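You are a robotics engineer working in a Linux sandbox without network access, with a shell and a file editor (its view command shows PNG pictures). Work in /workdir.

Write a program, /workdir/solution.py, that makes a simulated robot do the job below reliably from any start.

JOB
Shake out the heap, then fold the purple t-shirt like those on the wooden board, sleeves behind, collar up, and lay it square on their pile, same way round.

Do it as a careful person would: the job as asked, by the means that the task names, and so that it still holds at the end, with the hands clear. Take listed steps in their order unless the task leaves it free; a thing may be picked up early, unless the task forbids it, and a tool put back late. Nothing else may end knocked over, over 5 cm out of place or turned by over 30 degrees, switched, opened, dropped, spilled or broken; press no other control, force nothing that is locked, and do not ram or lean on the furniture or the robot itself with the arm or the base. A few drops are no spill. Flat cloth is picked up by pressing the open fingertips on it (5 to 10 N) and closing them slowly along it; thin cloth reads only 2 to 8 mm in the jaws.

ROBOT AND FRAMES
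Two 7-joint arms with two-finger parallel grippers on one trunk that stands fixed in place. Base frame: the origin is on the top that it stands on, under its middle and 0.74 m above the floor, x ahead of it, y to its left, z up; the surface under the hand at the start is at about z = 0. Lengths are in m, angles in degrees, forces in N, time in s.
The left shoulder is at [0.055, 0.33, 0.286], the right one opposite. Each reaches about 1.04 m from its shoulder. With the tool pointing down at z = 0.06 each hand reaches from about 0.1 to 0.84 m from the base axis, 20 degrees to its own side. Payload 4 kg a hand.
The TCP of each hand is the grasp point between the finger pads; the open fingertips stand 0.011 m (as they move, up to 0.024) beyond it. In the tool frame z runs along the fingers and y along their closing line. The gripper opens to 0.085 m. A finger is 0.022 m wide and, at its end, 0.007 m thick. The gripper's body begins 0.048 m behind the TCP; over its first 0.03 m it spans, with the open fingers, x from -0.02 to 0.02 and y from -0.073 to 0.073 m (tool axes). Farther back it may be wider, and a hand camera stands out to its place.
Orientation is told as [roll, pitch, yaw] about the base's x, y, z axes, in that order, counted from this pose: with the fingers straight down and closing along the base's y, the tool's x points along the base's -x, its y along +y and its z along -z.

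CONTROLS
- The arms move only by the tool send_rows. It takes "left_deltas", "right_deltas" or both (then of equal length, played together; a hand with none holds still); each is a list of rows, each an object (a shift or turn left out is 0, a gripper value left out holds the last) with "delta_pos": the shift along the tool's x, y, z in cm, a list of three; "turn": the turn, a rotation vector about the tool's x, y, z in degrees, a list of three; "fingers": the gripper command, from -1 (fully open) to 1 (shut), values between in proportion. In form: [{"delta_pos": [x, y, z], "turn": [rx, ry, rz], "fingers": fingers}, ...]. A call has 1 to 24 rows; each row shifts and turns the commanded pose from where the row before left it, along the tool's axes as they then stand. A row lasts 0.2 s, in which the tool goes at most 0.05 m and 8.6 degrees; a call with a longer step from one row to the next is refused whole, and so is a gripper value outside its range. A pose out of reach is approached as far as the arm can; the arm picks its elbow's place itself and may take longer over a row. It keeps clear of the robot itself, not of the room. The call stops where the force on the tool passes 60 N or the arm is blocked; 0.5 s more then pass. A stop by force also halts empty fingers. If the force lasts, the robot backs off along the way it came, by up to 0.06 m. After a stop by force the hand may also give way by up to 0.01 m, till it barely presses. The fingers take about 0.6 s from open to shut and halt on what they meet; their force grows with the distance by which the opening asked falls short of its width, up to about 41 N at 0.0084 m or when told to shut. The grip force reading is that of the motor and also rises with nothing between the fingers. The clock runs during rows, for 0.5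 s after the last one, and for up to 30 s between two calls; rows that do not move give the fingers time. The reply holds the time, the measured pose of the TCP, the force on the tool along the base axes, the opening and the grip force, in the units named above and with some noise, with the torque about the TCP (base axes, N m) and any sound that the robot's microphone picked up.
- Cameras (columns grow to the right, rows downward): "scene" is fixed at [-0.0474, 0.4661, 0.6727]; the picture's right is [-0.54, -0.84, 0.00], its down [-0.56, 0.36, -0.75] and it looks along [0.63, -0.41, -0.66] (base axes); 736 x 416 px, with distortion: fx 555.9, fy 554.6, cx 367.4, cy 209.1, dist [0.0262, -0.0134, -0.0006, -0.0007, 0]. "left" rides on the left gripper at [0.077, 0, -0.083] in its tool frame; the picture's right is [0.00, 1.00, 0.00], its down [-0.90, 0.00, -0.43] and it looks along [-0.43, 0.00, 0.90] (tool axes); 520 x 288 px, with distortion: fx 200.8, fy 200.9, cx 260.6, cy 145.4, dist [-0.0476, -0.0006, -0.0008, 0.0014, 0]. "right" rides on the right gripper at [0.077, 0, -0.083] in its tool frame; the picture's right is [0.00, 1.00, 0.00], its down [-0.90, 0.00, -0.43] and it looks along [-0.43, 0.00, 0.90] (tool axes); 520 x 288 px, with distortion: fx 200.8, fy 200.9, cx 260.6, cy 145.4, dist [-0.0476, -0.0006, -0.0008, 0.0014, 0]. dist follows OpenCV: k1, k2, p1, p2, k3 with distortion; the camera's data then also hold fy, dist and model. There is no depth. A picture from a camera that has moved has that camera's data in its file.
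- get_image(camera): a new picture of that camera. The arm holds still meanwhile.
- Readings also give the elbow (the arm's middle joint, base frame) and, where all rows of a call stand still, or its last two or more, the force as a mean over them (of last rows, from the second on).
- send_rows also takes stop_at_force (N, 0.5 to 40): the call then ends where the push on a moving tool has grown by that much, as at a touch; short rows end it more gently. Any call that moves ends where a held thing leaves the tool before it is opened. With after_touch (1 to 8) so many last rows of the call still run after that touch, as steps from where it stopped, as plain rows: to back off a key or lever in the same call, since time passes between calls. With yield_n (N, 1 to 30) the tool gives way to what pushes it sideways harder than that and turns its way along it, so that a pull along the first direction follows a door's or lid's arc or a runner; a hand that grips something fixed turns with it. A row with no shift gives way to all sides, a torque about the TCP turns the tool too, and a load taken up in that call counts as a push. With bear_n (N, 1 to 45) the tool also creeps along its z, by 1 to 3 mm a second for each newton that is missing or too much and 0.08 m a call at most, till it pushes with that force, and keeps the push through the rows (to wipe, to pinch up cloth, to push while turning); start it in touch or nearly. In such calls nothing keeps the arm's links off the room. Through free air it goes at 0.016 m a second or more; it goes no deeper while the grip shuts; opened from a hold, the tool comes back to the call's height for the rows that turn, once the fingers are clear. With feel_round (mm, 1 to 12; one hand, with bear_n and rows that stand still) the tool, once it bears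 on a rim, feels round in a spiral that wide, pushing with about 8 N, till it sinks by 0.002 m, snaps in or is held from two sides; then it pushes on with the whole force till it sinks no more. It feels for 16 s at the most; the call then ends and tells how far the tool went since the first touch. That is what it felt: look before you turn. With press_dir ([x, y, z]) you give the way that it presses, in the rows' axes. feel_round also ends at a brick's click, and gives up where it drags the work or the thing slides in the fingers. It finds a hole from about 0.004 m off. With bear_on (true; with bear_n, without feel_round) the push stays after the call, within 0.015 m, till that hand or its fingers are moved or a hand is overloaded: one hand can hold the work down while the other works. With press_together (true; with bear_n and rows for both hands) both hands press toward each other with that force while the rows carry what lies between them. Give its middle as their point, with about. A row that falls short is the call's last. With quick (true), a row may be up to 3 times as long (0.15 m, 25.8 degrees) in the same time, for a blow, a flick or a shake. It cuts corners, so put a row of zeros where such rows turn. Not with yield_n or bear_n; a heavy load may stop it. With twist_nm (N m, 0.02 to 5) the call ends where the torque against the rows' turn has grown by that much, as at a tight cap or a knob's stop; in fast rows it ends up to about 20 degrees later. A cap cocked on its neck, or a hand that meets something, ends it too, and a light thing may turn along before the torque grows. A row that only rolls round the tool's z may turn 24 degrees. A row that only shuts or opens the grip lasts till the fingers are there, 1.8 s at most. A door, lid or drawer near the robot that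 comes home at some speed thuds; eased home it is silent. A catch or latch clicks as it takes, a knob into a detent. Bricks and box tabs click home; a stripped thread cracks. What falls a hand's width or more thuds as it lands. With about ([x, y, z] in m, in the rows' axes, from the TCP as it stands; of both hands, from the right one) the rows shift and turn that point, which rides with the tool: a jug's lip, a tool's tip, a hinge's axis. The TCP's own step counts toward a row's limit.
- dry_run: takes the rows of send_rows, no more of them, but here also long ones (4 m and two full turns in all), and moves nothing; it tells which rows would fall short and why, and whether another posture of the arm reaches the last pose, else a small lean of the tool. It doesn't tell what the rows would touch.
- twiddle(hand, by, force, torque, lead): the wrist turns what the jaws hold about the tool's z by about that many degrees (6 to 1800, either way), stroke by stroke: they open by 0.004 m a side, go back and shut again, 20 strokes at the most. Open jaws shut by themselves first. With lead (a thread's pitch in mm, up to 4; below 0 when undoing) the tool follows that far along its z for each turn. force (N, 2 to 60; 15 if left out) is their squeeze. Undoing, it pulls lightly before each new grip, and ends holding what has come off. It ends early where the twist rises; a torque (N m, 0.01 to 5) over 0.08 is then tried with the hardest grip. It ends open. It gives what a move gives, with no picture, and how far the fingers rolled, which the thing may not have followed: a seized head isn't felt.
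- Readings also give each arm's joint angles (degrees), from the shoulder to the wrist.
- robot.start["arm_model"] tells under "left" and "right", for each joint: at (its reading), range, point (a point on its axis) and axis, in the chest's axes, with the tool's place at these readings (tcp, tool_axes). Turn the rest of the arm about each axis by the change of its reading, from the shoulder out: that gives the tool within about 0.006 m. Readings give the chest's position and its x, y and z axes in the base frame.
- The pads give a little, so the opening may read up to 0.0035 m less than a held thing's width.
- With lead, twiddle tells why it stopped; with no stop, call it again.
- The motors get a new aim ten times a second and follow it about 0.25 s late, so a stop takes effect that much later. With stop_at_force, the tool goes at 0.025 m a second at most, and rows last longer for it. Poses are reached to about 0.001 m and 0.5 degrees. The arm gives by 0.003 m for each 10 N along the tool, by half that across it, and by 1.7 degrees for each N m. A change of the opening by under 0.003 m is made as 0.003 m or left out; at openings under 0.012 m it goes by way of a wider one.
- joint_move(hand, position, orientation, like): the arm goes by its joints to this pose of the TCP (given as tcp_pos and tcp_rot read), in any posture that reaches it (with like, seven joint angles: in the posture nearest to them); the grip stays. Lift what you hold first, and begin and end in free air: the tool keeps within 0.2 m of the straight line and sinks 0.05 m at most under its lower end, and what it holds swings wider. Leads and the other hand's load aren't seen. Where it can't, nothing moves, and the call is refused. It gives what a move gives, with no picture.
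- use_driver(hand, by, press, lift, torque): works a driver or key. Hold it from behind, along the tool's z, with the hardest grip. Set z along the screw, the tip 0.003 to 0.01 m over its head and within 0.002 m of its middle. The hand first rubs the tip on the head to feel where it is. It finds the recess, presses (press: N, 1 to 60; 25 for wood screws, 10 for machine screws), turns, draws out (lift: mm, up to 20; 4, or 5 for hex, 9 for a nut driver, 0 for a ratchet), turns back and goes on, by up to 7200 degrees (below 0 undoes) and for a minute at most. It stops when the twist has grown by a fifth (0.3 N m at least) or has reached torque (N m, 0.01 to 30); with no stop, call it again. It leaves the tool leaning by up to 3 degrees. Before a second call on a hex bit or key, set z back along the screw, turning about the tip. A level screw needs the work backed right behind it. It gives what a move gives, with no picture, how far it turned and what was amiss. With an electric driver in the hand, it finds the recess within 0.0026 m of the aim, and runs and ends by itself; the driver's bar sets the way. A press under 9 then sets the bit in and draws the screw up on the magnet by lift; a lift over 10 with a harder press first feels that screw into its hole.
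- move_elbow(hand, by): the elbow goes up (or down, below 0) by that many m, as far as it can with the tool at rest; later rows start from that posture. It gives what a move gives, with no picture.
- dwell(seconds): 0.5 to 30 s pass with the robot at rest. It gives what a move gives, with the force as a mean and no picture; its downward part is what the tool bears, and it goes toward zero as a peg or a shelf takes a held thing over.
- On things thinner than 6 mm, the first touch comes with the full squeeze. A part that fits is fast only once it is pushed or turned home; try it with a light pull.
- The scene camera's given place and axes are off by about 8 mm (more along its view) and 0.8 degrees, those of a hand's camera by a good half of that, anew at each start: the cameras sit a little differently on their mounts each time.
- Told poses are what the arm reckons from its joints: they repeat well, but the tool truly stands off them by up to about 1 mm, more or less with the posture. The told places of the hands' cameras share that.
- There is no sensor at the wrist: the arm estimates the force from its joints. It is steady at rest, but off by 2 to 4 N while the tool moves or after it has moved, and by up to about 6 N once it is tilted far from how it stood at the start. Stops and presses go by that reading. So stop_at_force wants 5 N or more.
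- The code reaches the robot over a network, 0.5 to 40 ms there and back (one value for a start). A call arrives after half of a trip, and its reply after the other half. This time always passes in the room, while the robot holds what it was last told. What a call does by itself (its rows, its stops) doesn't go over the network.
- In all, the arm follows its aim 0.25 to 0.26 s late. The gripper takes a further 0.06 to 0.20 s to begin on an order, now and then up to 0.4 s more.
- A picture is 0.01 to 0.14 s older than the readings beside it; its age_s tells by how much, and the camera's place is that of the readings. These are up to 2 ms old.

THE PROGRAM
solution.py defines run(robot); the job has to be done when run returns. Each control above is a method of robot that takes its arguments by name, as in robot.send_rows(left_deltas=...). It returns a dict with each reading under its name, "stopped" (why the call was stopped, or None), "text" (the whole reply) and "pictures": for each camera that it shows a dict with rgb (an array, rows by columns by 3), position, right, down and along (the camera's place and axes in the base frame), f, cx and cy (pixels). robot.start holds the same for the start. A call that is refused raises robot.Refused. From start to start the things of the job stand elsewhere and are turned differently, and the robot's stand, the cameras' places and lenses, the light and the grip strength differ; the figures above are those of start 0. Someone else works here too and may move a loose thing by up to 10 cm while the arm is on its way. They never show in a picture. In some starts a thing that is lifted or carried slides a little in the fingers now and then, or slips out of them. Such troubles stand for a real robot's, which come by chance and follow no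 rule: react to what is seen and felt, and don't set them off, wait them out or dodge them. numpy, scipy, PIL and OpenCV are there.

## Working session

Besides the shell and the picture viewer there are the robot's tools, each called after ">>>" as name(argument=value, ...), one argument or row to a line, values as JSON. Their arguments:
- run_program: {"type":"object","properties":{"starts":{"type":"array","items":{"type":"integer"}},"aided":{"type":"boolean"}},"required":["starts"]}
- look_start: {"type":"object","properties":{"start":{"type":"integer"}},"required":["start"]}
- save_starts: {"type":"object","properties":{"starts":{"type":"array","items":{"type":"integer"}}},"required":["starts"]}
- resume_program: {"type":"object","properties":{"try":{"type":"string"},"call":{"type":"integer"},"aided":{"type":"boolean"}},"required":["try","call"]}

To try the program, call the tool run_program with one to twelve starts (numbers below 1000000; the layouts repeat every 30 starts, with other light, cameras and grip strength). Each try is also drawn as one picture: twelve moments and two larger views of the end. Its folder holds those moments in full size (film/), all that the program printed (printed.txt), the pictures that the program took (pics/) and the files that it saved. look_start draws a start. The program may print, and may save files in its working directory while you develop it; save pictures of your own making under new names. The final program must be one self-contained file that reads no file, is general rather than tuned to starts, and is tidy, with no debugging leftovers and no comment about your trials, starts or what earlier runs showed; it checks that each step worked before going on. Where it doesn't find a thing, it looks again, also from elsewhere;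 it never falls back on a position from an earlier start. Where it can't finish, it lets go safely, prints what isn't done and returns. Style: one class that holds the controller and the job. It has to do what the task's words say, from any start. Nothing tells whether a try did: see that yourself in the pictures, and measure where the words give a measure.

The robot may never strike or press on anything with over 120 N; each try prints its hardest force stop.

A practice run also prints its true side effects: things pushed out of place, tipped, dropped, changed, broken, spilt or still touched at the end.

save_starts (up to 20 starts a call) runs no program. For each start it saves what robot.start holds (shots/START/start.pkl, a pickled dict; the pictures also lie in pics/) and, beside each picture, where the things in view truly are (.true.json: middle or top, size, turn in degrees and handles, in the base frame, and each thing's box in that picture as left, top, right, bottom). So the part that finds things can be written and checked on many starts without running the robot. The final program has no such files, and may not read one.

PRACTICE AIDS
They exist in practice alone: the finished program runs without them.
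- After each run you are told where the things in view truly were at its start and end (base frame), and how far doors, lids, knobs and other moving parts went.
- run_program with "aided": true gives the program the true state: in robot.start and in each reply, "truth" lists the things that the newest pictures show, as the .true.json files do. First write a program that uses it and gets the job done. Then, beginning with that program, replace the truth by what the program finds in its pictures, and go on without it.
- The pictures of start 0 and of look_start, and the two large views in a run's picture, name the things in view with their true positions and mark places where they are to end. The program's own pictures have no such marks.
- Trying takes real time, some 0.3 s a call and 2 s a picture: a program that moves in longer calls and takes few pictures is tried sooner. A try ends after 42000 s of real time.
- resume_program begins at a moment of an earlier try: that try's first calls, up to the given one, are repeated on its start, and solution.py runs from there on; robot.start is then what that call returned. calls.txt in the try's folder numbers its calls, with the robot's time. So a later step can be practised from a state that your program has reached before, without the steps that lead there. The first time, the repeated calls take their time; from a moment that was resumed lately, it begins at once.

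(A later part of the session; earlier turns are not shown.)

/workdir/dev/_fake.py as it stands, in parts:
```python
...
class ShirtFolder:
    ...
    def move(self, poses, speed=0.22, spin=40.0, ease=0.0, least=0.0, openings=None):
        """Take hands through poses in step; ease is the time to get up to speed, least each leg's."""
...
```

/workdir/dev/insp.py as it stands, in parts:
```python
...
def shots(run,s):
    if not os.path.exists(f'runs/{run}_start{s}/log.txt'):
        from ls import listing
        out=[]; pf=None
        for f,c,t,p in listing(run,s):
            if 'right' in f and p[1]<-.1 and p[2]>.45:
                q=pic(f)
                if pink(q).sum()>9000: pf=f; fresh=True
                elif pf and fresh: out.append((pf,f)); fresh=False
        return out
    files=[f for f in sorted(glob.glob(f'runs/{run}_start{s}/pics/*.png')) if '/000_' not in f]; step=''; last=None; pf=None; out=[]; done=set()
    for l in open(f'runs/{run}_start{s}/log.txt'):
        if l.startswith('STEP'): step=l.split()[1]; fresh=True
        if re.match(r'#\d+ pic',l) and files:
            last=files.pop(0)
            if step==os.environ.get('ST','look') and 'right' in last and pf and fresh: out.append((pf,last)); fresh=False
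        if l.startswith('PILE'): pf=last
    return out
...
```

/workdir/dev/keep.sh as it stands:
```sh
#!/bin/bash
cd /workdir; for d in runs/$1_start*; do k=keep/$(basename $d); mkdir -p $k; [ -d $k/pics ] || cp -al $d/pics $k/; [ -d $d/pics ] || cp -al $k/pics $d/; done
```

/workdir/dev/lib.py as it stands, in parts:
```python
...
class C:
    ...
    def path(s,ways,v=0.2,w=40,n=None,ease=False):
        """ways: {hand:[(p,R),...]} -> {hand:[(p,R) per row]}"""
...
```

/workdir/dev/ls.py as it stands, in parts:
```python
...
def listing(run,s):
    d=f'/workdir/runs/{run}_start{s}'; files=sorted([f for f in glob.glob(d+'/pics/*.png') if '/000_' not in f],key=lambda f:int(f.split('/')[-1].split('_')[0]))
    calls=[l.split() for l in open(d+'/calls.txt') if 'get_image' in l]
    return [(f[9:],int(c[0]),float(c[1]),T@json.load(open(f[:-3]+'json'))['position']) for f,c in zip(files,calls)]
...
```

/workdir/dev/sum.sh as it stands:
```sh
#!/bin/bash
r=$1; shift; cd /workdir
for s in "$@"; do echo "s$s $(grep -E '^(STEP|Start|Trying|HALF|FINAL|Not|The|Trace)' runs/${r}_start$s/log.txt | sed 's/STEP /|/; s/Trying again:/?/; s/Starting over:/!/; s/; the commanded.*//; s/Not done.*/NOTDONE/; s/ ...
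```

>>> run_program(
  starts=[2,3,5,8,10,13,20,21,24,26,27,29],
  aided=true,
)

```text
start 2: the program ran to its end; ended at 276 s after 117 calls; force stops 0; side effects: none; picture: runs/033_start2/film.png
truly, at the start (base frame, m): daisy t-shirt middle [0.286, 0.045, 0.044], its own corners (two of the hem, then the upper outer ends) [[0.222, -0.025, 0.004], [0.28, 0.066, 0.002], [0.313, -0.104, 0.012], [0.195, 0.043, 0.001]], the middle of its top edge [0.389, 0.096, 0.004], 12% lying open
truly, at the end (base frame, m): daisy t-shirt middle [-0.391, -0.327, 0.059], its own corners (two of the hem, then the upper outer ends) [[-0.291, -0.41, 0.049], [-0.345, -0.44, 0.049], [-0.339, -0.353, 0.048], [-0.388, -0.405, 0.059]], the middle of its top edge [-0.283, -0.477, 0.049], 29% lying open; folded pink top middle [-0.381, -0.341, 0.037], turned -141.0 degrees; folded cream top middle [-0.372, -0.342, 0.018], turned -144.0 degrees

start 3: the program ran to its end; ended at 620 s after 273 calls; force stops 0; side effects: none; picture: runs/033_start3/film.png
truly, at the start (base frame, m): daisy t-shirt middle [0.251, 0.071, 0.044], its own corners (two of the hem, then the upper outer ends) [[0.213, -0.015, 0.004], [0.239, 0.09, 0.002], [0.325, -0.061, 0.012], [0.165, 0.04, 0.001]], the middle of its top edge [0.332, 0.153, 0.004], 12% lying open
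truly, at the end (base frame, m): daisy t-shirt middle [0.394, -0.124, 0.022], its own corners (two of the hem, then the upper outer ends) [[0.261, -0.296, 0.002], [0.369, -0.233, 0.002], [0.387, 0.156, 0.002], [0.389, -0.161, 0.001]], the middle of its top edge [0.35, 0.061, 0.011], 23% lying open

start 5: the program ran to its end; ended at 561 s after 252 calls; force stops 0; side effects: none; picture: runs/033_start5/film.png
truly, at the start (base frame, m): daisy t-shirt middle [0.408, 0.201, 0.044], its own corners (two of the hem, then the upper outer ends) [[0.338, 0.138, 0.004], [0.405, 0.223, 0.002], [0.422, 0.05, 0.012], [0.317, 0.207, 0.001]], the middle of its top edge [0.516, 0.242, 0.004], 12% lying open
truly, at the end (base frame, m): daisy t-shirt middle [0.411, -0.012, 0.01], its own corners (two of the hem, then the upper outer ends) [[0.454, 0.326, 0.011], [0.651, 0.139, 0.003], [0.497, -0.137, 0.001], [0.084, 0.003, 0.002]], the middle of its top edge [0.298, -0.234, 0.002], 66% lying open

start 8: the program ran to its end; ended at 757 s after 334 calls; force stops 0; side effects: none; picture: runs/033_start8/film.png
truly, at the start (base frame, m): daisy t-shirt middle [0.251, 0.144, 0.044], its own corners (two of the hem, then the upper outer ends) [[0.173, 0.09, 0.004], [0.251, 0.165, 0.002], [0.244, -0.008, 0.012], [0.162, 0.162, 0.001]], the middle of its top edge [0.363, 0.17, 0.004], 12% lying open
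truly, at the end (base frame, m): daisy t-shirt middle [-0.396, -0.271, 0.059], its own corners (two of the hem, then the upper outer ends) [[-0.267, -0.323, 0.049], [-0.317, -0.388, 0.048], [-0.346, -0.276, 0.048], [-0.394, -0.34, 0.056]], the middle of its top edge [-0.238, -0.367, 0.049], 29% lying open; folded pink top middle [-0.381, -0.271, 0.037], turned -125.0 degrees; folded cream top middle [-0.372, -0.269, 0.018], turned -128.0 degrees

start 10: the program ran to its end; ended at 632 s after 275 calls; force stops 0; side effects: none; picture: runs/033_start10/film.png
truly, at the start (base frame, m): daisy t-shirt middle [0.418, 0.151, 0.044], its own corners (two of the hem, then the upper outer ends) [[0.361, 0.076, 0.004], [0.411, 0.172, 0.002], [0.459, 0.005, 0.012], [0.328, 0.141, 0.001]], the middle of its top edge [0.516, 0.211, 0.004], 12% lying open
truly, at the end (base frame, m): daisy t-shirt middle [0.334, -0.21, 0.035], its own corners (two of the hem, then the upper outer ends) [[0.437, -0.161, 0.016], [0.266, 0.031, 0.014], [0.404, -0.113, 0.01], [0.338, -0.238, 0.084]], the middle of its top edge [0.313, -0.221, 0.054], 18% lying open

start 13: the program ran to its end; ended at 638 s after 294 calls; force stops 0; side effects: daisy tee is still touched; picture: runs/033_start13/film.png
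truly, at the start (base frame, m): daisy t-shirt middle [0.32, 0.042, 0.044], its own corners (two of the hem, then the upper outer ends) [[0.275, -0.041, 0.004], [0.31, 0.062, 0.002], [0.384, -0.096, 0.012], [0.232, 0.018, 0.001]], the middle of its top edge [0.408, 0.117, 0.004], 12% lying open
truly, at the end (base frame, m): daisy t-shirt middle [0.301, -0.095, 0.012], its own corners (two of the hem, then the upper outer ends) [[0.092, -0.265, 0.003], [0.019, -0.096, 0.043], [0.337, 0.207, 0.042], [0.445, -0.221, 0.001]], the middle of its top edge [0.547, 0.018, 0.002], 65% lying open

start 20: the program ran to its end; ended at 255 s after 108 calls; force stops 0; side effects: none; picture: runs/033_start20/film.png
truly, at the start (base frame, m): daisy t-shirt middle [0.245, 0.15, 0.044], its own corners (two of the hem, then the upper outer ends) [[0.166, 0.098, 0.004], [0.245, 0.172, 0.002], [0.236, -0.001, 0.012], [0.156, 0.17, 0.001]], the middle of its top edge [0.357, 0.175, 0.004], 12% lying open
truly, at the end (base frame, m): daisy t-shirt middle [-0.37, -0.351, 0.058], its own corners (two of the hem, then the upper outer ends) [[-0.262, -0.443, 0.049], [-0.351, -0.508, 0.049], [-0.338, -0.374, 0.048], [-0.389, -0.421, 0.056]], the middle of its top edge [-0.255, -0.489, 0.049], 29% lying open; folded pink top middle [-0.357, -0.357, 0.037], turned -145.0 degrees; folded cream top middle [-0.349, -0.359, 0.018], turned -148.0 degrees

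start 21: the program ran to its end; ended at 578 s after 254 calls; force stops 0; side effects: none; picture: runs/033_start21/film.png
truly, at the start (base frame, m): daisy t-shirt middle [0.491, 0.359, 0.044], its own corners (two of the hem, then the upper outer ends) [[0.44, 0.28, 0.004], [0.483, 0.379, 0.002], [0.543, 0.216, 0.012], [0.402, 0.342, 0.001]], the middle of its top edge [0.584, 0.426, 0.004], 12% lying open
truly, at the end (base frame, m): daisy t-shirt middle [0.358, -0.206, 0.028], its own corners (two of the hem, then the upper outer ends) [[0.293, 0.056, 0.002], [0.425, -0.138, 0.004], [0.355, -0.27, 0.053], [0.461, -0.078, 0.001]], the middle of its top edge [0.356, -0.264, 0.047], 21% lying open

start 24: the program ran to its end; ended at 651 s after 268 calls; force stops 0; side effects: none; picture: runs/033_start24/film.png
truly, at the start (base frame, m): daisy t-shirt middle [0.305, 0.214, 0.044], its own corners (two of the hem, then the upper outer ends) [[0.234, 0.153, 0.004], [0.303, 0.236, 0.002], [0.316, 0.063, 0.012], [0.215, 0.223, 0.001]], the middle of its top edge [0.414, 0.253, 0.004], 12% lying open
truly, at the end (base frame, m): daisy t-shirt middle [-0.355, -0.305, 0.06], its own corners (two of the hem, then the upper outer ends) [[-0.21, -0.37, 0.049], [-0.248, -0.382, 0.049], [-0.314, -0.279, 0.048], [-0.342, -0.364, 0.061]], the middle of its top edge [-0.215, -0.429, 0.049], 28% lying open; folded pink top middle [-0.34, -0.318, 0.037], turned -129.0 degrees; folded cream top middle [-0.332, -0.317, 0.018], turned -132.0 degrees

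start 26: the program ran to its end; ended at 477 s after 213 calls; force stops 0; side effects: none; picture: runs/033_start26/film.png
truly, at the start (base frame, m): daisy t-shirt middle [0.266, 0.19, 0.044], its own corners (two of the hem, then the upper outer ends) [[0.181, 0.149, 0.004], [0.27, 0.212, 0.002], [0.237, 0.041, 0.012], [0.181, 0.222, 0.001]], the middle of its top edge [0.381, 0.199, 0.004], 12% lying open
truly, at the end (base frame, m): daisy t-shirt middle [-0.37, -0.28, 0.059], its own corners (two of the hem, then the upper outer ends) [[-0.263, -0.334, 0.049], [-0.296, -0.372, 0.051], [-0.312, -0.259, 0.048], [-0.358, -0.35, 0.056]], the middle of its top edge [-0.235, -0.413, 0.049], 29% lying open; folded pink top middle [-0.364, -0.288, 0.037], turned -132.0 degrees; folded cream top middle [-0.356, -0.287, 0.018], turned -135.0 degrees

start 27: the program ran to its end; ended at 657 s after 293 calls; force stops 0; side effects: none; picture: runs/033_start27/film.png
truly, at the start (base frame, m): daisy t-shirt middle [0.422, 0.202, 0.044], its own corners (two of the hem, then the upper outer ends) [[0.362, 0.13, 0.004], [0.416, 0.223, 0.002], [0.457, 0.055, 0.012], [0.331, 0.196, 0.001]], the middle of its top edge [0.523, 0.258, 0.004], 12% lying open
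truly, at the end (base frame, m): daisy t-shirt middle [0.403, 0.069, 0.012], its own corners (two of the hem, then the upper outer ends) [[0.388, -0.297, 0.002], [0.609, -0.05, 0.001], [0.52, 0.286, 0.024], [0.143, -0.033, 0.006]], the middle of its top edge [0.37, 0.25, 0.009], 55% lying open

start 29: the program ran to its end; ended at 666 s after 300 calls; force stops 0; side effects: none; picture: runs/033_start29/film.png
truly, at the start (base frame, m): daisy t-shirt middle [0.307, 0.095, 0.044], its own corners (two of the hem, then the upper outer ends) [[0.237, 0.033, 0.004], [0.305, 0.116, 0.002], [0.318, -0.057, 0.012], [0.217, 0.103, 0.001]], the middle of its top edge [0.416, 0.134, 0.004], 12% lying open
truly, at the end (base frame, m): daisy t-shirt middle [0.374, -0.11, 0.009], its own corners (two of the hem, then the upper outer ends) [[0.056, -0.088, 0.026], [0.315, 0.182, 0.01], [0.653, -0.062, 0.004], [0.278, -0.348, 0.001]], the middle of its top edge [0.454, -0.152, 0.002], 63% lying open
```

```bash
cd /workdir; dev/keep.sh 033; dev/sum.sh 033 2 3 5 8 10 13 20 21 24 26 27 29; grep -H "leant" runs/033_start*/log.txt | cut -c1-60,200-500
```

```text
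s2 |tip |FORCEDT |again67 |diag |ab |hem |turn |carry HALF [ 0.15 -0.18 0.11 0.18] |pat |look FINAL [ 0.06 0.3 0.33 -0.27 0.11 0.05 0.3 0.78 0.31 0.15 -0.03 0. -0.05] DONE 
s3 |tip |diag |ab |hem |turn |carry HALF [ 0.34 0.13 -0.37 -0.16] ? a pinch caught no cloth |carry ! a move was cut short: out of reach |down |tip |diag |ab ! the hem does not lie open |down |again74 |tip |diag |ab ? no far end of the shirt trails on the table |ab ? no far end of the shirt trails on the table |ab ! no far end of the shirt trails on the table |down |again74 |tip |diag |ab ? no far end of the shirt trails on the table |ab ? no far end of the shirt trails on the table |ab ! no far end of the shirt trails on the table |down |again74 |tip |diag |ab ! the hem does not lie open |down |again74 NOTDONE 
s5 |tip |diag |ab |FORCEDH ! the hem does not lie open |down |again74 |tip |diag |ab ! the hem does not lie open |down |again74 |tip |diag |ab ? no far end of the shirt trails on the table |ab ? no far end of the shirt trails on the table |ab ! no far end of the shirt trails on the table |down |again74 |tip |diag |ab ? no far end of the shirt trails on the table |ab ? no far end of the shirt trails on the table |ab ! no far end of the shirt trails on the table |down |again74 |tip |diag |ab |hem |turn ! the shirt's front is not on top |down NOTDONE 
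s8 |tip |diag |ab |hem |turn |carry HALF [-0.38 0.03 0.12 -0.01] |pat |look FINAL [ 0.08 -0.3 -0.16 0.25 -0.64 0.08 0.24 0.82 0.31 0.66 -0.22 0.2 0.1 ] |FORCEDF ! the shirt does not lie neatly on the pile |down |tip |fetch |down |again56 ? the shirt is not where it was seen |tip ? the shirt is not where it was seen |tip |diag |again67 |diag ? the shirt is not in sight |diag ? the shirt is not in sight |diag ! the shirt is not in sight |down |again56 |tip |diag |again67 |diag ? the shirt is not in sight |diag ? the shirt is not in sight |diag ! the shirt is not in sight |down |again56 |tip |diag |ab |hem |turn |carry HALF [-0.1 0.09 -0.12 0.11] |pat |look FINAL [ 0.08 -0.38 -0.32 0.59 -0.74 0.27 0.29 0.58 0.6 0.2 0.25 0. 0.4 ] DONE 
s10 |tip |diag |ab |hem |turn |carry HALF [ 0.13 -0.03 -0. 0.2 ] |FORCEDM ! the half fold is not neat |down |tip |diag |ab ? no far end of the shirt trails on the table |ab ? no far end of the shirt trails on the table |ab ! no far end of the shirt trails on the table |down |again74 |tip |diag |ab |hem |turn ! the shirt's front is not on top |down |tip |diag |again67 |diag |ab ? no far end of the shirt trails on the table |ab ? no far end of the shirt trails on the table |ab ! no far end of the shirt trails on the table |down |again74 |tip |diag |ab ? no far end of the shirt trails on the table |ab ? no far end of the shirt trails on the table |ab ! no far end of the shirt trails on the table |down |again74 NOTDONE 
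s13 |tip |diag |ab |FORCEDH ! the hem does not lie open |down |again74 |tip |diag |ab ! the hem does not lie open |down |again74 |tip |diag |ab ? no far end of the shirt trails on the table |ab ? no far end of the shirt trails on the table |ab ! no far end of the shirt trails on the table |down |again74 |tip |diag |ab ? no far end of the shirt trails on the table |ab ? no far end of the shirt trails on the table |ab ! no far end of the shirt trails on the table |down |again74 |tip |diag |ab ? no far end of the shirt trails on the table |ab ? no far end of the shirt trails on the table |ab ! no far end of the shirt trails on the table |down |again74 |tip |diag |ab |hem |turn ! the shirt's front is not on top |down NOTDONE 
s20 |tip |diag |ab |hem |turn |carry HALF [-0.51 0.17 -0.48 -0.38] |pat |look FINAL [ 0.2 -0.41 -0.01 0.69 -0.63 0.68 0.44 0.61 0.43 0.36 0.58 0.81 0.03] DONE 
s21 |tip |diag |ab |hem |turn |carry HALF [ 0.18 -0.2 -0.19 0.49] |pat |look FINAL [ 0.52 -0.23 0.08 -0.35 0.02 -0.27 0.56 0.67 0.62 0.41 -0.18 0. -0.44] |FORCEDF ! the shirt does not lie neatly on the pile |down |tip |fetch |down |again56 |diag |again67 |diag ? the shirt is not in sight |diag ? the shirt is not in sight |diag ! the shirt is not in sight |down |again56 |tip |diag |again67 |diag ? the shirt is not in sight |diag ? the shirt is not in sight |diag ! the shirt is not in sight |down |again56 |tip |diag |ab ? no far end of the shirt trails on the table |ab ? no far end of the shirt trails on the table |ab ! no far end of the shirt trails on the table |down |again74 NOTDONE 
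s24 |tip |diag |ab |hem |turn |carry HALF [ 0.14 -0.24 0.37 0.31] |pat |look FINAL [ 0.16 0.12 0.22 -0.36 0.01 -0.13 0.32 0.68 0.43 0.38 -0.68 1.08 0.1 ] |FORCEDF ! the shirt does not lie neatly on the pile |down |tip |fetch |down |again56 ? the shirt is not where it was seen |tip ? the shirt is not where it was seen |tip ! the shirt is not where it was seen |down |tip |diag |ab |hem ? there is no room for a move |hem |turn |carry HALF [-0.77 0.02 0.07 0.29] |pat |look FINAL [-0.03 0.21 0.11 -0.28 -0.12 -0.17 0.48 0.64 0.17 0.51 -0.59 0. -0.07] DONE 
s26 |tip |diag |ab |FORCEDH ! the hem does not lie open |down |again74 |tip |diag |ab ! the hem does not lie open |down |again74 |tip |diag |ab |hem |turn |carry HALF [ 0.4 0.02 -0.53 -0.44] |pat |look FINAL [ 0.67 -0.36 -0.05 -0.07 0.05 -0.12 0.54 0.54 0.43 0.36 -0.21 0. 0.07] DONE 
s27 |tip |FORCEDT |again67 |diag |ab |hem |turn |carry HALF [-0.42 -0.1 -0.75 -0.31] |FORCEDM ! the half fold is not neat |down |tip |diag |ab ! the hem does not lie open |down |again74 |tip |diag |ab ! the hem does not lie open |down |again74 |tip |diag |ab ? no far end of the shirt trails on the table |ab ? no far end of the shirt trails on the table |ab ! no far end of the shirt trails on the table |down |again74 |tip |diag |ab |hem |turn ! the shirt's front is not on top |down NOTDONE 
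s29 |tip |diag |ab |hem |turn |carry HALF [-0.2 0.45 -0.02 0.06] |pat |look FINAL [-0.29 -0.12 -0.47 0.18 -0.88 -0.29 0.7 0.57 0.38 0.16 -0.03 1.58 -0.44] ! the shirt does not lie neatly on the pile |down |tip |fetch |down |again56 ? the shirt is not where it was seen |tip ? the shirt is not where it was seen |tip |diag |again67 |diag ? the shirt is not in sight |diag ? the shirt is not in sight |diag ! the shirt is not in sight |down |again56 |tip |diag |again67 |diag |ab ? the shirt is not in sight |ab ? the shirt is not in sight |ab ! the shirt is not in sight |down |again74 |tip |diag |ab |hem |turn ! the shirt's front is not on top |down NOTDONE 
```

```bash
cd /workdir && cat dev/fin.py dev/tk.py dev/rounds.py dev/ls.py; python3 dev/tk.py 033 3 5 8 10 13 21 24 26 27 29
```

```text
# fin.py RUN S... : final packets (ST=look|pat) in the pile's frame, with the program's own check -> pics/t.png
import sys,os,re; sys.path.insert(0,'/workdir/dev')
from see import *
from insp import shots
np.set_printoptions(precision=1,suppress=True,linewidth=200)
run=sys.argv[1]; ims=[]; res=float(os.environ.get('RES',.0015)); n=int(os.environ.get('C',5))
for s in sys.argv[2:]:
    for pf,f in shots(run,s):
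        c=job(f); pile=c.measure_packet(c.shape([pic(pf)],pink,PILE_TOP-.012,PILE_SIDE)); p=pic(f); F=frame(UP,pile.up); got={}
        c.look_behind=lambda m,**k:got.setdefault('sh',c.shape([p],area=PILE_SIDE,**k)); c.judge=lambda fl,t:got.update(f=fl)
        try: c.inspect(pile)
        except Setback as e: print(s,e); got['f']=np.ones(13)*9
        sh=got['sh']; fl=got['f']
        a,b=np.meshgrid(np.arange(.2,-.2,-res),np.arange(.22,-.23,-res))
        im=np.nan_to_num(sample(p,p['rgb'],pile.middle+a[...,None]*F[:,1]+b[...,None]*F[:,0]+(.014-.055*b)[...,None]*UP)).astype(np.uint8).copy()
        px=lambda q:(int((.2-(q-pile.middle)@F[:,1])/res),int((.22-(q-pile.middle)@F[:,0])/res))
        for q in pile.line[::3]: cv2.circle(im,px(q),0,(255,255,0))
        if sh:
            ex=1e3*(c.reaches(sh.line,pile)-c.reaches(pile.line,pile)); I=lambda v:' '.join('%3d'%round(x) for x in v); md=np.median(ex,1)
            print('s%-3s %.0fx%.0f'%(s,pile.length*1e3,pile.width*1e3),'max TBLR',I(ex[:,-1]),'| med',I(md),'| size',I(ex[::2,-1]+ex[1::2,-1]),'| uneven',I(abs(ex.T-md).max(0)),'| mid,crease,ang',fl[-3:],'worst %.2f@%d'%(abs(fl).max(),abs(fl).argmax()))
            if os.environ.get('CR'):
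                for q in sh.creases: cv2.circle(im,px(q),0,(255,0,0))
        cv2.putText(im,'s%s %.2f'%(s,abs(fl).max()),(4,14),0,.5,(255,255,255)); ims.append(im)
ims+=[ims[0]*0]*(-len(ims)%min(n,len(ims)))
Image.fromarray(np.vstack([np.hstack(ims[i:i+n]) for i in range(0,len(ims),n)])).save('/workdir/pics/t.png')
# tk.py RUN S.. : for each single-hand take: step, place, and the nearest own corner (H0,H1,A,B,N) with distance
import sys,re,numpy as np
for s in sys.argv[2:]:
    out=[]; own=None; step=''
    for l in open(f'runs/{sys.argv[1]}_start{s}/log.txt'):
        if l.startswith('STEP'): step=l.split()[1]
        if l.startswith('Starting'): out.append('!')
        if ' own ' in l:
            own=np.array(eval(l[l.index('[['):l.index(']]')+2])+[[float(x) for x in l[l.index('neck [')+6:l.rindex(']')].split()]])
        if l.startswith('TAKE'):
            d=eval(l[5:])
            if len(d)==1:
                (h,(p,r)),=d.items(); g=np.linalg.norm(own-p,axis=1); i=g.argmin()
                out.append('%s(%.2f,%.2f)%s%.0f'%(step[:3] if h=='left' else 'TIP',p[0],p[1],['H0-','H1-','A-','B-','N-'][i],g[i]*100))
            else: out.append(step)
    print('s'+s,' '.join(out))
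# rounds.py RUN S from to : top views of the survey pictures, with the next pinch spots -> pics/t.png
import sys,os; sys.path.insert(0,'/workdir/dev')
from see import *
from ls import listing
run,s=sys.argv[1:3]; a,b=map(float,sys.argv[3:5]); kw=dict(x=(-.15,.56),y=(-.15,.52),res=float(os.environ.get('RES',.003))); n=int(os.environ.get('C',6)); ims=[]
px=lambda q:(int((q[0]-kw['x'][0])/kw['res']),int((kw['y'][1]-q[1])/kw['res'])); L=[x for x in listing(run,s) if a<=x[2]<=b]
for i,(f,c,t,p) in enumerate(L):
    if 'scene' in f or p[1]<-.15: continue
    q=pic(f)
    if p[2]<.27:
        R=frame(q['along'],-q['down'])@frame(CAMERA_ALONG,CAMERA_UP).T
        if ims: cv2.circle(ims[-1],px(p-R@CAMERA_PLACE),3,(255,0,0) if 'right' in f else (0,255,0),-1)
    elif not any(abs(t-x[2])<.5 and x[0]!=f and 'scene' not in x[0] for x in L):
        im=top(q,grid=False,**kw); cv2.putText(im,'%s t%.0f'%(f.split('/')[-1][:5],t),(4,im.shape[0]-6),0,.45,(255,255,255)); ims.append(im)
ims+=[ims[0]*0]*(-len(ims)%min(n,len(ims)))
Image.fromarray(np.vstack([np.hstack(ims[i:i+n]) for i in range(0,len(ims),n)])).save('/workdir/pics/t.png')
# ls.py RUN S [from to] : pictures of an unaided run with call, time and camera place
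import sys,glob,json,numpy as np
T=np.array([[1,-1,0],[1,1,0],[0,0,2**.5]])/2**.5
def listing(run,s):
    d=f'/workdir/runs/{run}_start{s}'; files=sorted([f for f in glob.glob(d+'/pics/*.png') if '/000_' not in f],key=lambda f:int(f.split('/')[-1].split('_')[0]))
    calls=[l.split() for l in open(d+'/calls.txt') if 'get_image' in l]
    return [(f[9:],int(c[0]),float(c[1]),T@json.load(open(f[:-3]+'json'))['position']) for f,c in zip(files,calls)]
if __name__=='__main__':
    a,b=(map(float,sys.argv[3:5]) if len(sys.argv)>3 else (0,1e9))
    print('; '.join('%s #%d t%.0f %s'%(f.split('/')[-1][:5],c,t,','.join('%.2f'%v for v in p)) for f,c,t,p in listing(*sys.argv[1:3]) if a<=t<=b))
s3 TIP(0.26,0.20)A-2 dia(0.24,0.28)H0-2 ab(0.23,0.18)B-2 hem turn carry ! TIP(0.35,-0.09)A-4 dia(0.31,0.32)H0-2 ab(0.28,0.15)H1-2 ! TIP(0.12,0.34)H0-1 dia(0.10,0.21)A-7 ! TIP(0.06,0.24)A-8 dia(0.19,0.19)H0-2 ! TIP(0.22,0.26)H0-2 dia(0.17,0.31)A-8 ab(0.30,0.15)B-2 !
s5 TIP(0.26,0.35)A-2 dia(0.24,0.30)H0-2 ab(0.22,0.33)B-2 ! TIP(0.12,0.24)H0-1 dia(0.16,0.25)A-2 ab(0.29,0.31)N-10 ! TIP(0.29,0.21)A-2 dia(0.21,0.23)H0-2 ! TIP(0.20,0.30)H0-2 dia(0.08,0.26)A-7 ! TIP(0.04,0.30)A-10 dia(0.26,0.28)H0-2 ab(0.29,0.33)H1-2 hem !
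s8 TIP(0.18,0.19)A-3 dia(0.24,0.30)H0-2 ab(0.20,0.23)B-1 hem turn carry ! fet(-0.23,-0.40)A-15 TIP(0.42,-0.02)B-12 TIP(0.43,-0.04)B-14 TIP(0.40,-0.04)B-14 ! TIP(0.33,0.16)A-8 ! TIP(0.21,0.20)A-2 dia(0.17,0.25)H0-2 ab(0.20,0.24)B-2 hem turn carry
s10 TIP(0.31,0.35)A-2 dia(0.24,0.30)H0-3 ab(0.25,0.29)B-2 hem turn ! TIP(0.32,-0.06)A-2 dia(0.30,0.30)H0-2 ! TIP(0.24,0.32)H0-2 dia(0.11,0.26)A-4 ab(0.31,0.25)B-2 hem ! TIP(0.13,0.02)H1-8 dia(0.28,0.33)N-6 ! TIP(0.27,0.24)N-11 dia(0.25,0.18)H1-2 !
s13 TIP(0.33,0.22)A-2 dia(0.22,0.29)H0-3 ab(0.22,0.20)B-1 ! TIP(0.10,0.24)H0-2 dia(0.14,0.26)A-3 ab(0.26,0.15)N-8 ! TIP(0.25,0.22)A-2 dia(0.22,0.32)H0-2 ! TIP(0.17,0.28)H0-7 dia(0.29,0.31)N-8 ! TIP(0.25,0.30)N-9 dia(0.27,0.33)H0-5 ! TIP(0.21,0.33)H0-1 dia(0.20,0.35)A-2 ab(0.22,0.22)N-7 hem !
s21 TIP(0.22,0.55)A-2 dia(0.25,0.30)H0-2 ab(0.20,0.32)B-1 hem turn carry ! fet(-0.17,-0.12)A-11 TIP(0.42,-0.02)H0-17 ! TIP(0.35,0.20)B-3 ! TIP(0.29,0.18)A-11 dia(0.21,0.18)H0-2 !
s24 TIP(0.18,0.29)A-2 dia(0.25,0.30)H0-1 ab(0.21,0.27)B-1 hem turn carry ! fet(-0.18,-0.38)A-18 TIP(0.38,-0.10)H0-24 TIP(0.38,-0.10)H0-24 TIP(0.38,-0.10)H0-24 ! TIP(0.23,0.23)A-3 dia(0.24,0.28)H0-2 ab(0.24,0.29)B-1 hem hem turn carry
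s26 TIP(0.14,0.21)A-2 dia(0.25,0.29)H0-2 ab(0.20,0.22)B-2 ! TIP(0.07,0.22)H0-1 dia(0.30,0.15)A-2 ab(0.28,0.23)N-7 ! TIP(0.20,0.20)A-2 dia(0.10,0.24)H0-2 ab(0.20,0.23)B-2 hem turn carry
s27 TIP(0.28,0.38)A-2 dia(0.11,0.32)H0-2 ab(0.24,0.35)B-2 hem turn ! TIP(0.28,-0.00)A-2 dia(0.28,0.20)H0-10 ab(0.29,0.37)B-3 ! TIP(0.18,0.26)H0-3 dia(0.15,0.26)A-1 ab(0.25,0.40)N-2 ! TIP(0.14,0.30)A-1 dia(0.21,0.29)H0-2 ! TIP(0.16,0.34)H0-2 dia(0.15,0.23)A-1 ab(0.30,0.31)B-15 hem !
s29 TIP(0.26,0.21)A-3 dia(0.24,0.30)H0-2 ab(0.23,0.24)B-2 hem turn carry ! fet(-0.12,-0.39)A-15 TIP(0.46,-0.06)N-26 TIP(0.46,-0.06)N-26 TIP(0.46,-0.06)N-26 ! TIP(0.32,0.22)H1-1 dia(0.21,0.26)B-3 ! TIP(0.23,0.25)B-2 dia(0.21,0.31)H1-4 ab(0.25,0.33)A-2 hem !
```

```bash
cd /workdir && grep -n "HALF" runs/033_start3/log.txt | head -1; sed -n '/HALF/,/STEP diag/p' runs/033_start3/log.txt | cut -c1-330 | head -60
```

```text
138:HALF [ 0.34  0.13 -0.37 -0.16]
HALF [ 0.34  0.13 -0.37 -0.16]
TAKE {'left': ([0.125, 0.287, 0.0], 1), 'right': ([0.345, 0.292, 0.0], 1)}
  plan flaw 0.49 cost 606 tries 1 in 4.2s 
#76 t181.2 rt3816 send l[0.125 0.287 0.055] q[52, 29, 12, 128, -14, 26, 15] Fz-0.9 w0.0752 r[0.351 0.293 0.051] q[17, 46, -18, 93, 2, 46, 104] Fz-2.3 w0.0752  
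  ctrl off left [ 2.  0.  3. -0. -3.  1.  4.]
#77 t184.1 rt3908 send l[0.126 0.287 0.029] q[50, 33, 10, 129, -15, 21, 16] Fz8.3 w0.0092 r[0.352 0.295 0.029] q[18, 49, -18, 93, 3, 43, 104] Fz9.9 w0.0292  
#78 t187.0 rt4039 send l[0.126 0.287 0.028] q[50, 34, 10, 129, -15, 20, 16] Fz5.5 w0.0248 r[0.352 0.294 0.029] q[18, 48, -18, 94, 3, 42, 103] Fz8.6 w0.0248  
#79 t188.1 rt4076 send l[0.125 0.287 0.096] q[54, 23, 15, 126, -10, 34, 11] Fz0.0 w0.0248 r[0.351 0.292 0.094] q[16, 42, -20, 92, 2, 51, 102] Fz-2.5 w0.0248  
Trying again: a pinch caught no cloth
STEP carry
  plan flaw 0.50 cost 19 tries 1 in 0.5s 
#80 t192.7 rt4083 send l[0.282 0.29  0.175] q[53, 22, 13, 107, -7, 39, 15] Fz1.0 w0.0248 r[0.141 0.128 0.658] q[34, -25, -24, 79, -2, 70, 82] Fz-2.5 w0.0851  
#81 t194.5 rt4086 send l[0.295 0.268 0.188] q[54, 22, 12, 105, -7, 39, 15] Fz1.4 w0.0248 r[-0.041 -0.118  0.591] q[51, -36, -33, 82, -21, 82, 77] Fz-2.5 w0.0851  right hand out of reach, approached as far as the arm can: row 6 (row 6: the arm would meet the robot's body; short by 0.04 m and 5.0 degrees)
  ctrl off right [-15.   0.  21.  -5.  27. -18.  15.]
Starting over: a move was cut short: out of reach
STEP down
#82 t196.2 rt4089 send l[0.295 0.268 0.188] q[54, 22, 12, 105, -7, 39, 15] Fz1.3 w0.0297 r[-0.041 -0.117  0.591] q[51, -36, -33, 82, -21, 82, 77] Fz-3.6 w0.0297  
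STEP tip
  plan flaw 0.07 cost 5 tries 1 in 0.6s 
#83 t199.5 rt4093 send l[0.102 0.32  0.446] q[53, -16, 14, 96, 1, 82, 12] Fz2.3 w0.0849 r[0.306 0.032 0.445] q[14, -25, -5, 102, -12, 87, 35] Fz-2.1 w0.0851  
#84 t200.3 rt4095 join l[0.103 0.319 0.445] q[53, -15, 14, 96, 1, 82, 12] Fz2.1 w0.0849  
#85 t201.0 rt4095 join r[0.306 0.032 0.445] q[14, -25, -5, 102, -12, 87, 36] Fz-1.6 w0.0851  
#86 pic left own [[0.384, 0.375, 0.002], [0.373, -0.043, 0.002], [0.343, -0.125, 0.002], [0.339, 0.4, 0.001]] neck [0.457 0.175 0.002] open 0.48
TRUE {"c": [[0.0976, 0.3606, 0.008], [0.1075, -0.0651, 0.009], [0.3352, -0.1471, 0.005], [0.338, 0.4327, 0.012]], "m": [0.2609, 0.1633, 0.008], "top": 0.043}
#87 pic right own [[0.384, 0.375, 0.002], [0.373, -0.043, 0.002], [0.343, -0.125, 0.002], [0.339, 0.4, 0.001]] neck [0.457 0.175 0.002] open 0.48
TRUE {"c": [[0.0976, 0.3606, 0.008], [0.1075, -0.0651, 0.009], [0.3352, -0.1471, 0.005], [0.338, 0.4327, 0.012]], "m": [0.2609, 0.1633, 0.008], "top": 0.043}
  plan flaw 0.26 cost 12 tries 1 in 0.5s 
#88 t205.7 rt4101 send l[-0.329 -0.006  0.454] q[64, -22, -51, 89, -33, 99, -74] Fz-1.4 w0.0849 r[0.371 0.06  0.461] q[12, -25, -3, 102, -7, 77, 37] Fz-1.0 w0.0851  
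  plan flaw 0.06 cost 11 tries 1 in 0.5s 
#89 t208.9 rt4104 send l[-0.178 -0.02   0.399] q[51, -37, -45, 104, -25, 80, -82] Fz2.9 w0.0849 r[0.264 0.106 0.445] q[12, -17, -24, 96, -8, 82, 2] Fz-1.4 w0.0851  
#90 pic right own [[0.384, 0.375, 0.002], [0.373, -0.043, 0.002], [0.343, -0.125, 0.002], [0.339, 0.4, 0.001]] neck [0.457 0.175 0.002] open 0.48
TRUE {"c": [[0.0976, 0.3606, 0.008], [0.1075, -0.0651, 0.009], [0.3352, -0.1471, 0.005], [0.338, 0.4327, 0.012]], "m": [0.2609, 0.1633, 0.008], "top": 0.043}
TAKE {'right': ([0.349, -0.085, 0.0], -29)}
  plan flaw 0.35 cost 56 tries 4 in 10.1s 
#91 t221.8 rt4125 send l[-0.035  0.144  0.499] q[45, -47, -18, 105, -8, 77, -84] Fz4.9 w0.0849 r[ 0.345 -0.069  0.106] q[40, 38, -6, 126, 17, 63, 1] Fz-0.8 w0.0851  
#92 pic right own [[0.384, 0.375, 0.002], [0.373, -0.043, 0.002], [0.343, -0.125, 0.002], [0.339, 0.4, 0.001]] neck [0.457 0.175 0.002] open 0.48
TRUE {"c": [[0.0976, 0.3606, 0.008], [0.1075, -0.0651, 0.009], [0.3352, -0.1471, 0.005], [0.338, 0.4327, 0.012]], "m": [0.2609, 0.1633, 0.008], "top": 0.043}
CLOSE right [ 0.006 -0.015]
#93 t224.0 rt4137 send l[-0.034  0.147  0.5  ] q[45, -47, -17, 105, -8, 77, -84] Fz5.1 w0.0849 r[ 0.344 -0.069  0.048] q[41, 45, -5, 130, 20, 50, -2] Fz0.2 w0.06  
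#94 t227.3 rt4234 send r[ 0.35  -0.087  0.028] q[41, 49, -2, 132, 21, 44, -2] Fz12.6 w0.0044  
#95 t231.3 rt4370 send l[-0.033  0.15   0.501] q[45, -47, -16, 105, -8, 77, -84] Fz4.6 w0.0849 r[0.155 0.239 0.862] q[38, -7, -20, 46, 1, 66, 2] Fz-3.6 w0.0032  
  ctrl off right [-3.  0. -2. -1. -1.  0.  0.]
#96 t234.9 rt4475 send l[-0.033  0.15   0.501] q[45, -47, -17, 105, -8, 77, -84] Fz5.1 w0.0849 r[0.137 0.314 0.887] q[41, 0, -20, 45, 2, 54, -1] Fz-4.9 w0.0032  
  ctrl off right [ 2. -0.  3.  0. -1. -0.  1.]
#97 pic scene own [[0.127, 0.331, 0.152], [0.17, 0.387, 0.357], [0.134, 0.337, 0.872], [0.111, 0.361, 0.3]] neck [0.202 0.428 0.655] open 0.06
TRUE {"c": [[0.0488, 0.449, 0.343], [0.0636, 0.2857, 0.299], [0.1626, 0.3083, 0.228], [0.215, 0.4426, 0.587]], "m": [0.116, 0.3536, 0.538], "top": 0.91}
#98 t238.7 rt4594 send l[-0.033  0.15   0.501] q[45, -47, -17, 105, -8, 77, -84] Fz5.2 w0.0849 r[0.402 0.142 0.594] q[33, -27, 3, 96, 8, 57, 10] Fz-4.2 w0.0032  
#99 pic scene own [[0.298, 0.333, 0.006], [0.476, 0.146, 0.047], [0.413, 0.154, 0.572], [0.36, 0.226, 0.018]] neck [0.502 0.161 0.338] open 0.09
TRUE {"c": [[0.2645, 0.1994, 0.01], [0.4681, 0.1315, 0.073], [0.5247, 0.1655, 0.262], [0.2977, 0.333, 0.006]], "m": [0.3833, 0.1838, 0.233], "top": 0.605}
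STEP diag
```

```bash
cd /workdir && python3 dev/rounds.py 033 5 0 600 && python3 dev/ls.py 033 5 0 330
```

```text
003_l #2 t6 0.15,0.33,0.55; 004_r #3 t7 0.29,0.08,0.55; 008_r #6 t14 0.16,0.43,0.55; 011_r #8 t21 0.20,0.41,0.20; 018_s #13 t34 -0.41,0.42,0.78; 020_s #15 t38 -0.41,0.42,0.78; 022_l #17 t41 0.14,0.28,0.45; 025_l #19 t46 0.32,0.29,0.20; 031_s #24 t56 -0.41,0.42,0.78; 033_s #26 t61 -0.41,0.42,0.78; 037_l #29 t66 0.14,0.28,0.45; 039_l #31 t71 0.30,0.32,0.20; 046_s #36 t82 -0.41,0.42,0.78; 048_s #38 t86 -0.41,0.42,0.78; 052_l #41 t92 0.12,0.15,0.50; 061_s #47 t110 -0.41,0.42,0.78; 065_s #50 t117 -0.41,0.42,0.78; 069_l #54 t123 0.15,0.32,0.55; 070_r #55 t124 0.30,0.08,0.55; 074_r #58 t131 0.32,0.13,0.55; 077_r #60 t137 0.06,0.26,0.20; 083_s #65 t148 -0.41,0.42,0.78; 085_s #67 t152 -0.41,0.42,0.78; 087_l #69 t156 0.14,0.28,0.45; 089_l #71 t160 0.23,0.19,0.19; 096_s #76 t171 -0.41,0.42,0.78; 098_s #78 t176 -0.41,0.42,0.78; 101_l #81 t181 0.14,0.29,0.45; 104_l #83 t187 0.36,0.30,0.20; 110_s #88 t197 -0.41,0.42,0.78; 112_s #90 t202 -0.41,0.42,0.78; 115_l #93 t208 0.12,0.15,0.51; 124_s #100 t232 -0.41,0.42,0.78; 127_s #103 t239 -0.41,0.42,0.78; 131_l #107 t246 0.15,0.33,0.55; 132_r #108 t246 0.29,0.08,0.55; 136_r #111 t255 0.40,0.11,0.55; 138_r #113 t260 0.22,0.26,0.19; 144_s #118 t272 -0.41,0.42,0.78; 146_s #120 t275 -0.41,0.42,0.78; 148_l #122 t279 0.14,0.28,0.45; 150_l #124 t284 0.29,0.25,0.20; 156_s #129 t295 -0.41,0.42,0.78; 158_s #131 t300 -0.41,0.42,0.78; 161_l #134 t305 0.14,0.28,0.45; 163_l #136 t307 0.15,0.29,0.45; 165_l #138 t309 0.15,0.29,0.45; 171_s #143 t328 -0.41,0.42,0.78
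```

View /workdir/pics/t.png

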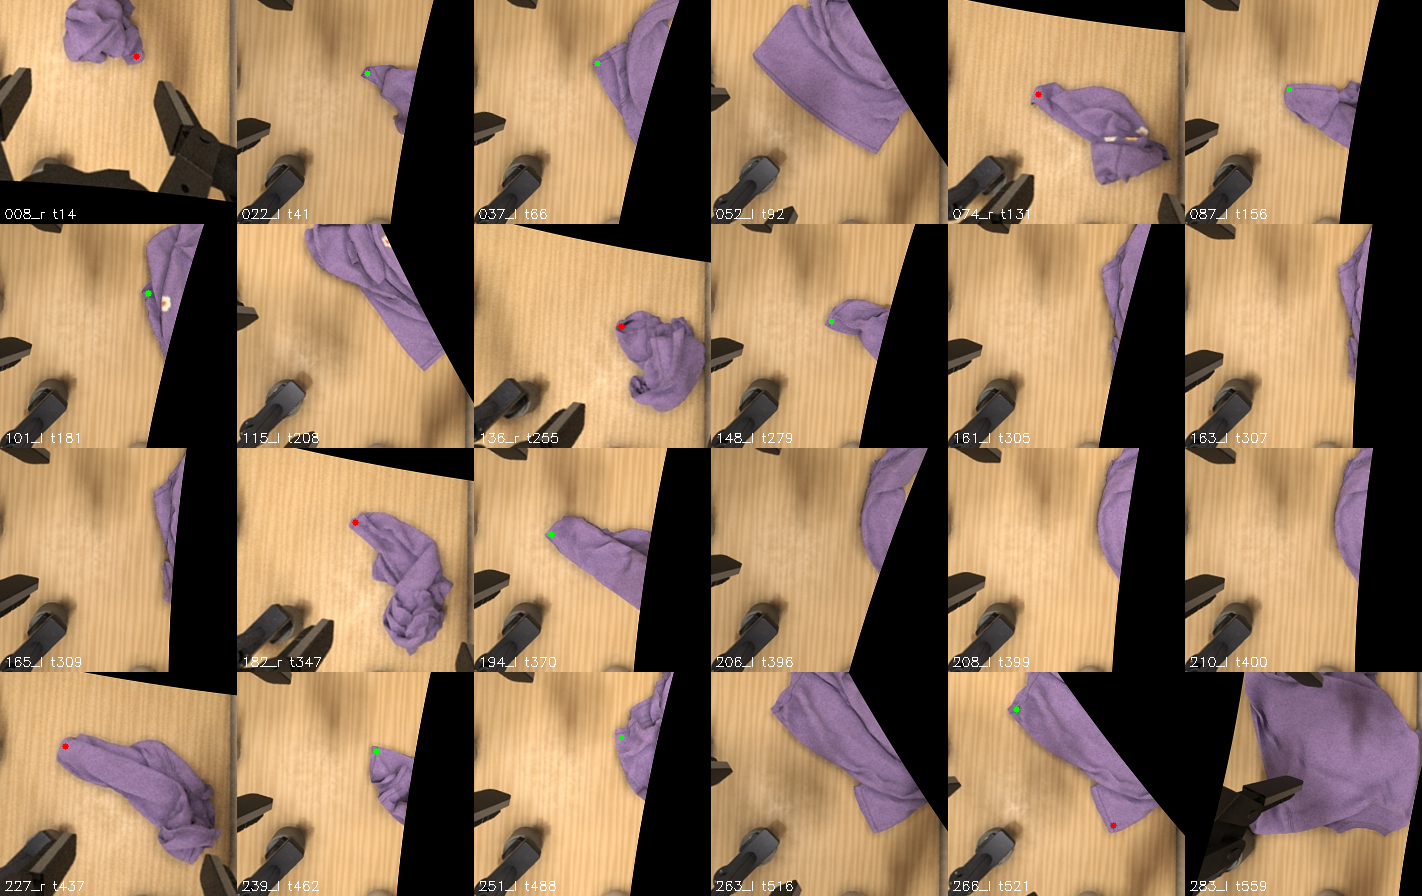

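```bash
cd /workdir
cat > dev/diag.py <<'E'
# diag.py RUN S.. : state after the shake of each diag hold (true corners), + scene pics -> pics/t.png
import sys,re,glob,os,numpy as np,cv2
from PIL import Image
sys.path.insert(0,'/workdir/dev')
from ls import listing
run=sys.argv[1]; ims=[]; ST=os.environ.get('ST','diag')
for s in sys.argv[2:]:
    L={c:f for f,c,t,p in listing(run,s)}; step=''; takes=[]; first=False; own=None
    for l in open(f'runs/{run}_start{s}/log.txt'):
        if l.startswith('STEP'): step=l.split()[1]; first=True
        if l.startswith('#') and ' send ' in l: last=l
        if ' own ' in l:
            own=np.array(eval(l[l.index('[['):l.index(']]')+2])+[[float(x) for x in l[l.index('neck [')+6:l.rindex(']')].split()]])
            if 'scene' in l and step==ST and first:
                first=False; n=int(l.split()[0][1:]); w=re.findall(r'w(0\.\d+)',last)
                b=own@np.array([[1,-1,0],[1,1,0],[0,0,2**.5]])/2**.5
                print('s%s #%d'%(s,n),takes[-2:],w,' '.join('%s(%d,%d,%d)'%(k,*(100*p).round()) for k,p in zip(['H0','H1','A','B','N'],b)))
                im=np.array(Image.open('/workdir/'+L[n]).convert('RGB'))[:,100:600]; im=cv2.resize(im,None,fx=.5,fy=.5,interpolation=cv2.INTER_AREA); cv2.putText(im,'s%s #%d %s'%(s,n,' '.join(takes[-2:])),(4,200),0,.45,(255,255,255)); ims.append(im)
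        if l.startswith('TAKE'):
            d=eval(l[5:])
            if len(d)==1:
                (h,(p,r)),=d.items(); g=np.linalg.norm(own-p,axis=1); i=g.argmin(); takes.append('%s%.0f'%(['H0-','H1-','A-','B-','N-'][i],g[i]*100))
n=6; ims+=[ims[0]*0]*(-len(ims)%min(n,len(ims)))
Image.fromarray(np.vstack([np.hstack(ims[i:i+n]) for i in range(0,len(ims),n)])).save('/workdir/pics/t.png')
E
python3 dev/diag.py 033 3 5 8 10 13 24 26 27
```

```text
s3 #24 ['A-2', 'H0-2'] ['0.0032', '0.0039'] H0(17,24,63) H1(9,5,25) A(17,-35,62) B(17,5,13) N(16,-27,32)
s3 #108 ['A-4', 'H0-2'] ['0.0032', '0.0028'] H0(17,26,62) H1(9,6,25) A(20,-35,62) B(12,9,50) N(28,-16,44)
s3 #159 ['H0-1', 'A-7'] ['0.0048', '0.0037'] H0(18,-33,63) H1(14,-19,24) A(16,24,58) B(13,-8,18) N(17,19,43)
s3 #202 ['A-8', 'H0-2'] ['0.0037', '0.0039'] H0(16,26,63) H1(23,6,26) A(19,-31,58) B(23,-6,19) N(23,-32,46)
s3 #245 ['H0-2', 'A-8'] ['0.0053', '0.0037'] H0(18,-33,63) H1(7,-16,23) A(17,28,53) B(15,8,36) N(19,24,51)
s5 #24 ['A-2', 'H0-2'] ['0.004', '0.004'] H0(18,34,62) H1(12,13,25) A(16,-26,63) B(16,13,12) N(16,-19,32)
s5 #76 ['H0-1', 'A-2'] ['0.0031', '0.0068'] H0(18,-25,62) H1(20,-10,27) A(18,34,62) B(22,-15,15) N(20,19,28)
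s5 #129 ['A-2', 'H0-2'] ['0.0037', '0.0059'] H0(17,35,63) H1(18,14,22) A(19,-25,62) B(4,-8,29) N(14,-28,60)
s5 #172 ['H0-2', 'A-7'] ['0.0028', '0.004'] H0(16,-26,63) H1(14,-12,23) A(19,35,52) B(19,7,18) N(19,30,49)
s5 #215 ['A-10', 'H0-2'] ['0.004', '0.004'] H0(19,33,62) H1(13,17,31) A(20,-20,59) B(28,12,35) N(19,-17,55)
s8 #24 ['A-3', 'H0-2'] ['0.0043', '0.0043'] H0(17,29,63) H1(13,9,25) A(17,-30,62) B(15,8,12) N(15,-23,32)
s8 #250 ['A-2', 'H0-2'] ['0.0036', '0.0041'] H0(18,31,62) H1(9,14,43) A(18,-30,62) B(22,11,12) N(21,-23,27)
s10 #24 ['A-2', 'H0-3'] ['0.004', '0.0044'] H0(17,30,63) H1(13,8,23) A(17,-31,63) B(14,9,13) N(19,-23,32)
s10 #100 ['A-2', 'H0-2'] ['0.0053', '0.0048'] H0(16,30,64) H1(8,8,23) A(18,-28,63) B(17,22,49) N(13,-12,41)
s10 #143 ['H0-2', 'A-4'] ['0.0044', '0.004'] H0(17,-29,64) H1(8,-12,25) A(18,26,61) B(-1,10,36) N(21,26,50)
s10 #213 ['H1-8', 'N-6'] ['0.0033', '0.004'] H0(12,-28,31) H1(17,-31,55) A(7,7,26) B(15,27,36) N(17,26,57)
s10 #256 ['N-11', 'H1-2'] ['0.0033', '0.0044'] H0(17,7,22) H1(16,28,64) A(26,-1,17) B(23,-28,55) N(23,-30,41)
s13 #24 ['A-2', 'H0-3'] ['0.0031', '0.0039'] H0(16,26,64) H1(6,4,25) A(18,-35,62) B(11,7,16) N(15,-26,33)
s13 #76 ['H0-2', 'A-3'] ['0.0039', '0.0053'] H0(18,-35,63) H1(20,-20,28) A(18,25,62) B(22,-25,16) N(21,11,28)
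s13 #127 ['A-2', 'H0-2'] ['0.0039', '0.0045'] H0(17,26,63) H1(8,8,39) A(17,-34,63) B(5,12,31) N(9,-8,46)
s13 #170 ['H0-7', 'N-8'] ['0.0045', '0.0039'] H0(19,-35,60) H1(20,-22,27) A(18,27,55) B(18,-17,24) N(17,16,43)
s13 #214 ['N-9', 'H0-5'] ['0.0039', '0.0048'] H0(19,24,60) H1(7,8,31) A(20,-30,59) B(13,-7,16) N(13,-34,42)
s13 #257 ['H0-1', 'A-2'] ['0.0039', '0.0036'] H0(18,-33,62) H1(17,-17,26) A(18,24,62) B(12,-21,11) N(17,13,28)
s24 #24 ['A-2', 'H0-1'] ['0.0037', '0.0041'] H0(17,29,63) H1(11,10,25) A(17,-31,62) B(16,8,12) N(18,-23,32)
s24 #182 ['A-3', 'H0-2'] ['0.0044', '0.0048'] H0(17,30,62) H1(16,2,26) A(18,-31,62) B(23,11,15) N(24,-22,29)
s26 #24 ['A-2', 'H0-2'] ['0.0037', '0.004'] H0(18,29,62) H1(10,10,26) A(17,-30,62) B(17,8,12) N(16,-23,32)
s26 #76 ['H0-1', 'A-2'] ['0.0043', '0.004'] H0(19,-29,62) H1(18,-11,28) A(18,27,63) B(22,-16,14) N(20,16,28)
s26 #128 ['A-2', 'H0-2'] ['0.0037', '0.0031'] H0(18,30,62) H1(8,6,26) A(18,-30,62) B(21,8,11) N(22,-24,28)
s27 #32 ['A-2', 'H0-2'] ['0.0038', '0.0045'] H0(19,35,62) H1(14,13,23) A(16,-26,63) B(11,14,14) N(14,-18,32)
s27 #109 ['A-2', 'H0-10'] ['0.0035', '0.0038'] H0(24,34,55) H1(13,11,21) A(16,-23,64) B(16,24,27) N(17,-12,38)
s27 #161 ['H0-3', 'A-1'] ['0.0035', '0.0035'] H0(17,-24,63) H1(19,0,35) A(18,33,62) B(17,-12,13) N(19,21,29)
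s27 #213 ['A-1', 'H0-2'] ['0.0035', '0.0045'] H0(18,35,63) H1(8,12,27) A(17,-25,63) B(14,-2,19) N(19,-26,48)
s27 #256 ['H0-2', 'A-1'] ['0.0045', '0.0032'] H0(17,-23,64) H1(22,6,38) A(18,33,63) B(22,17,46) N(18,28,63)
```

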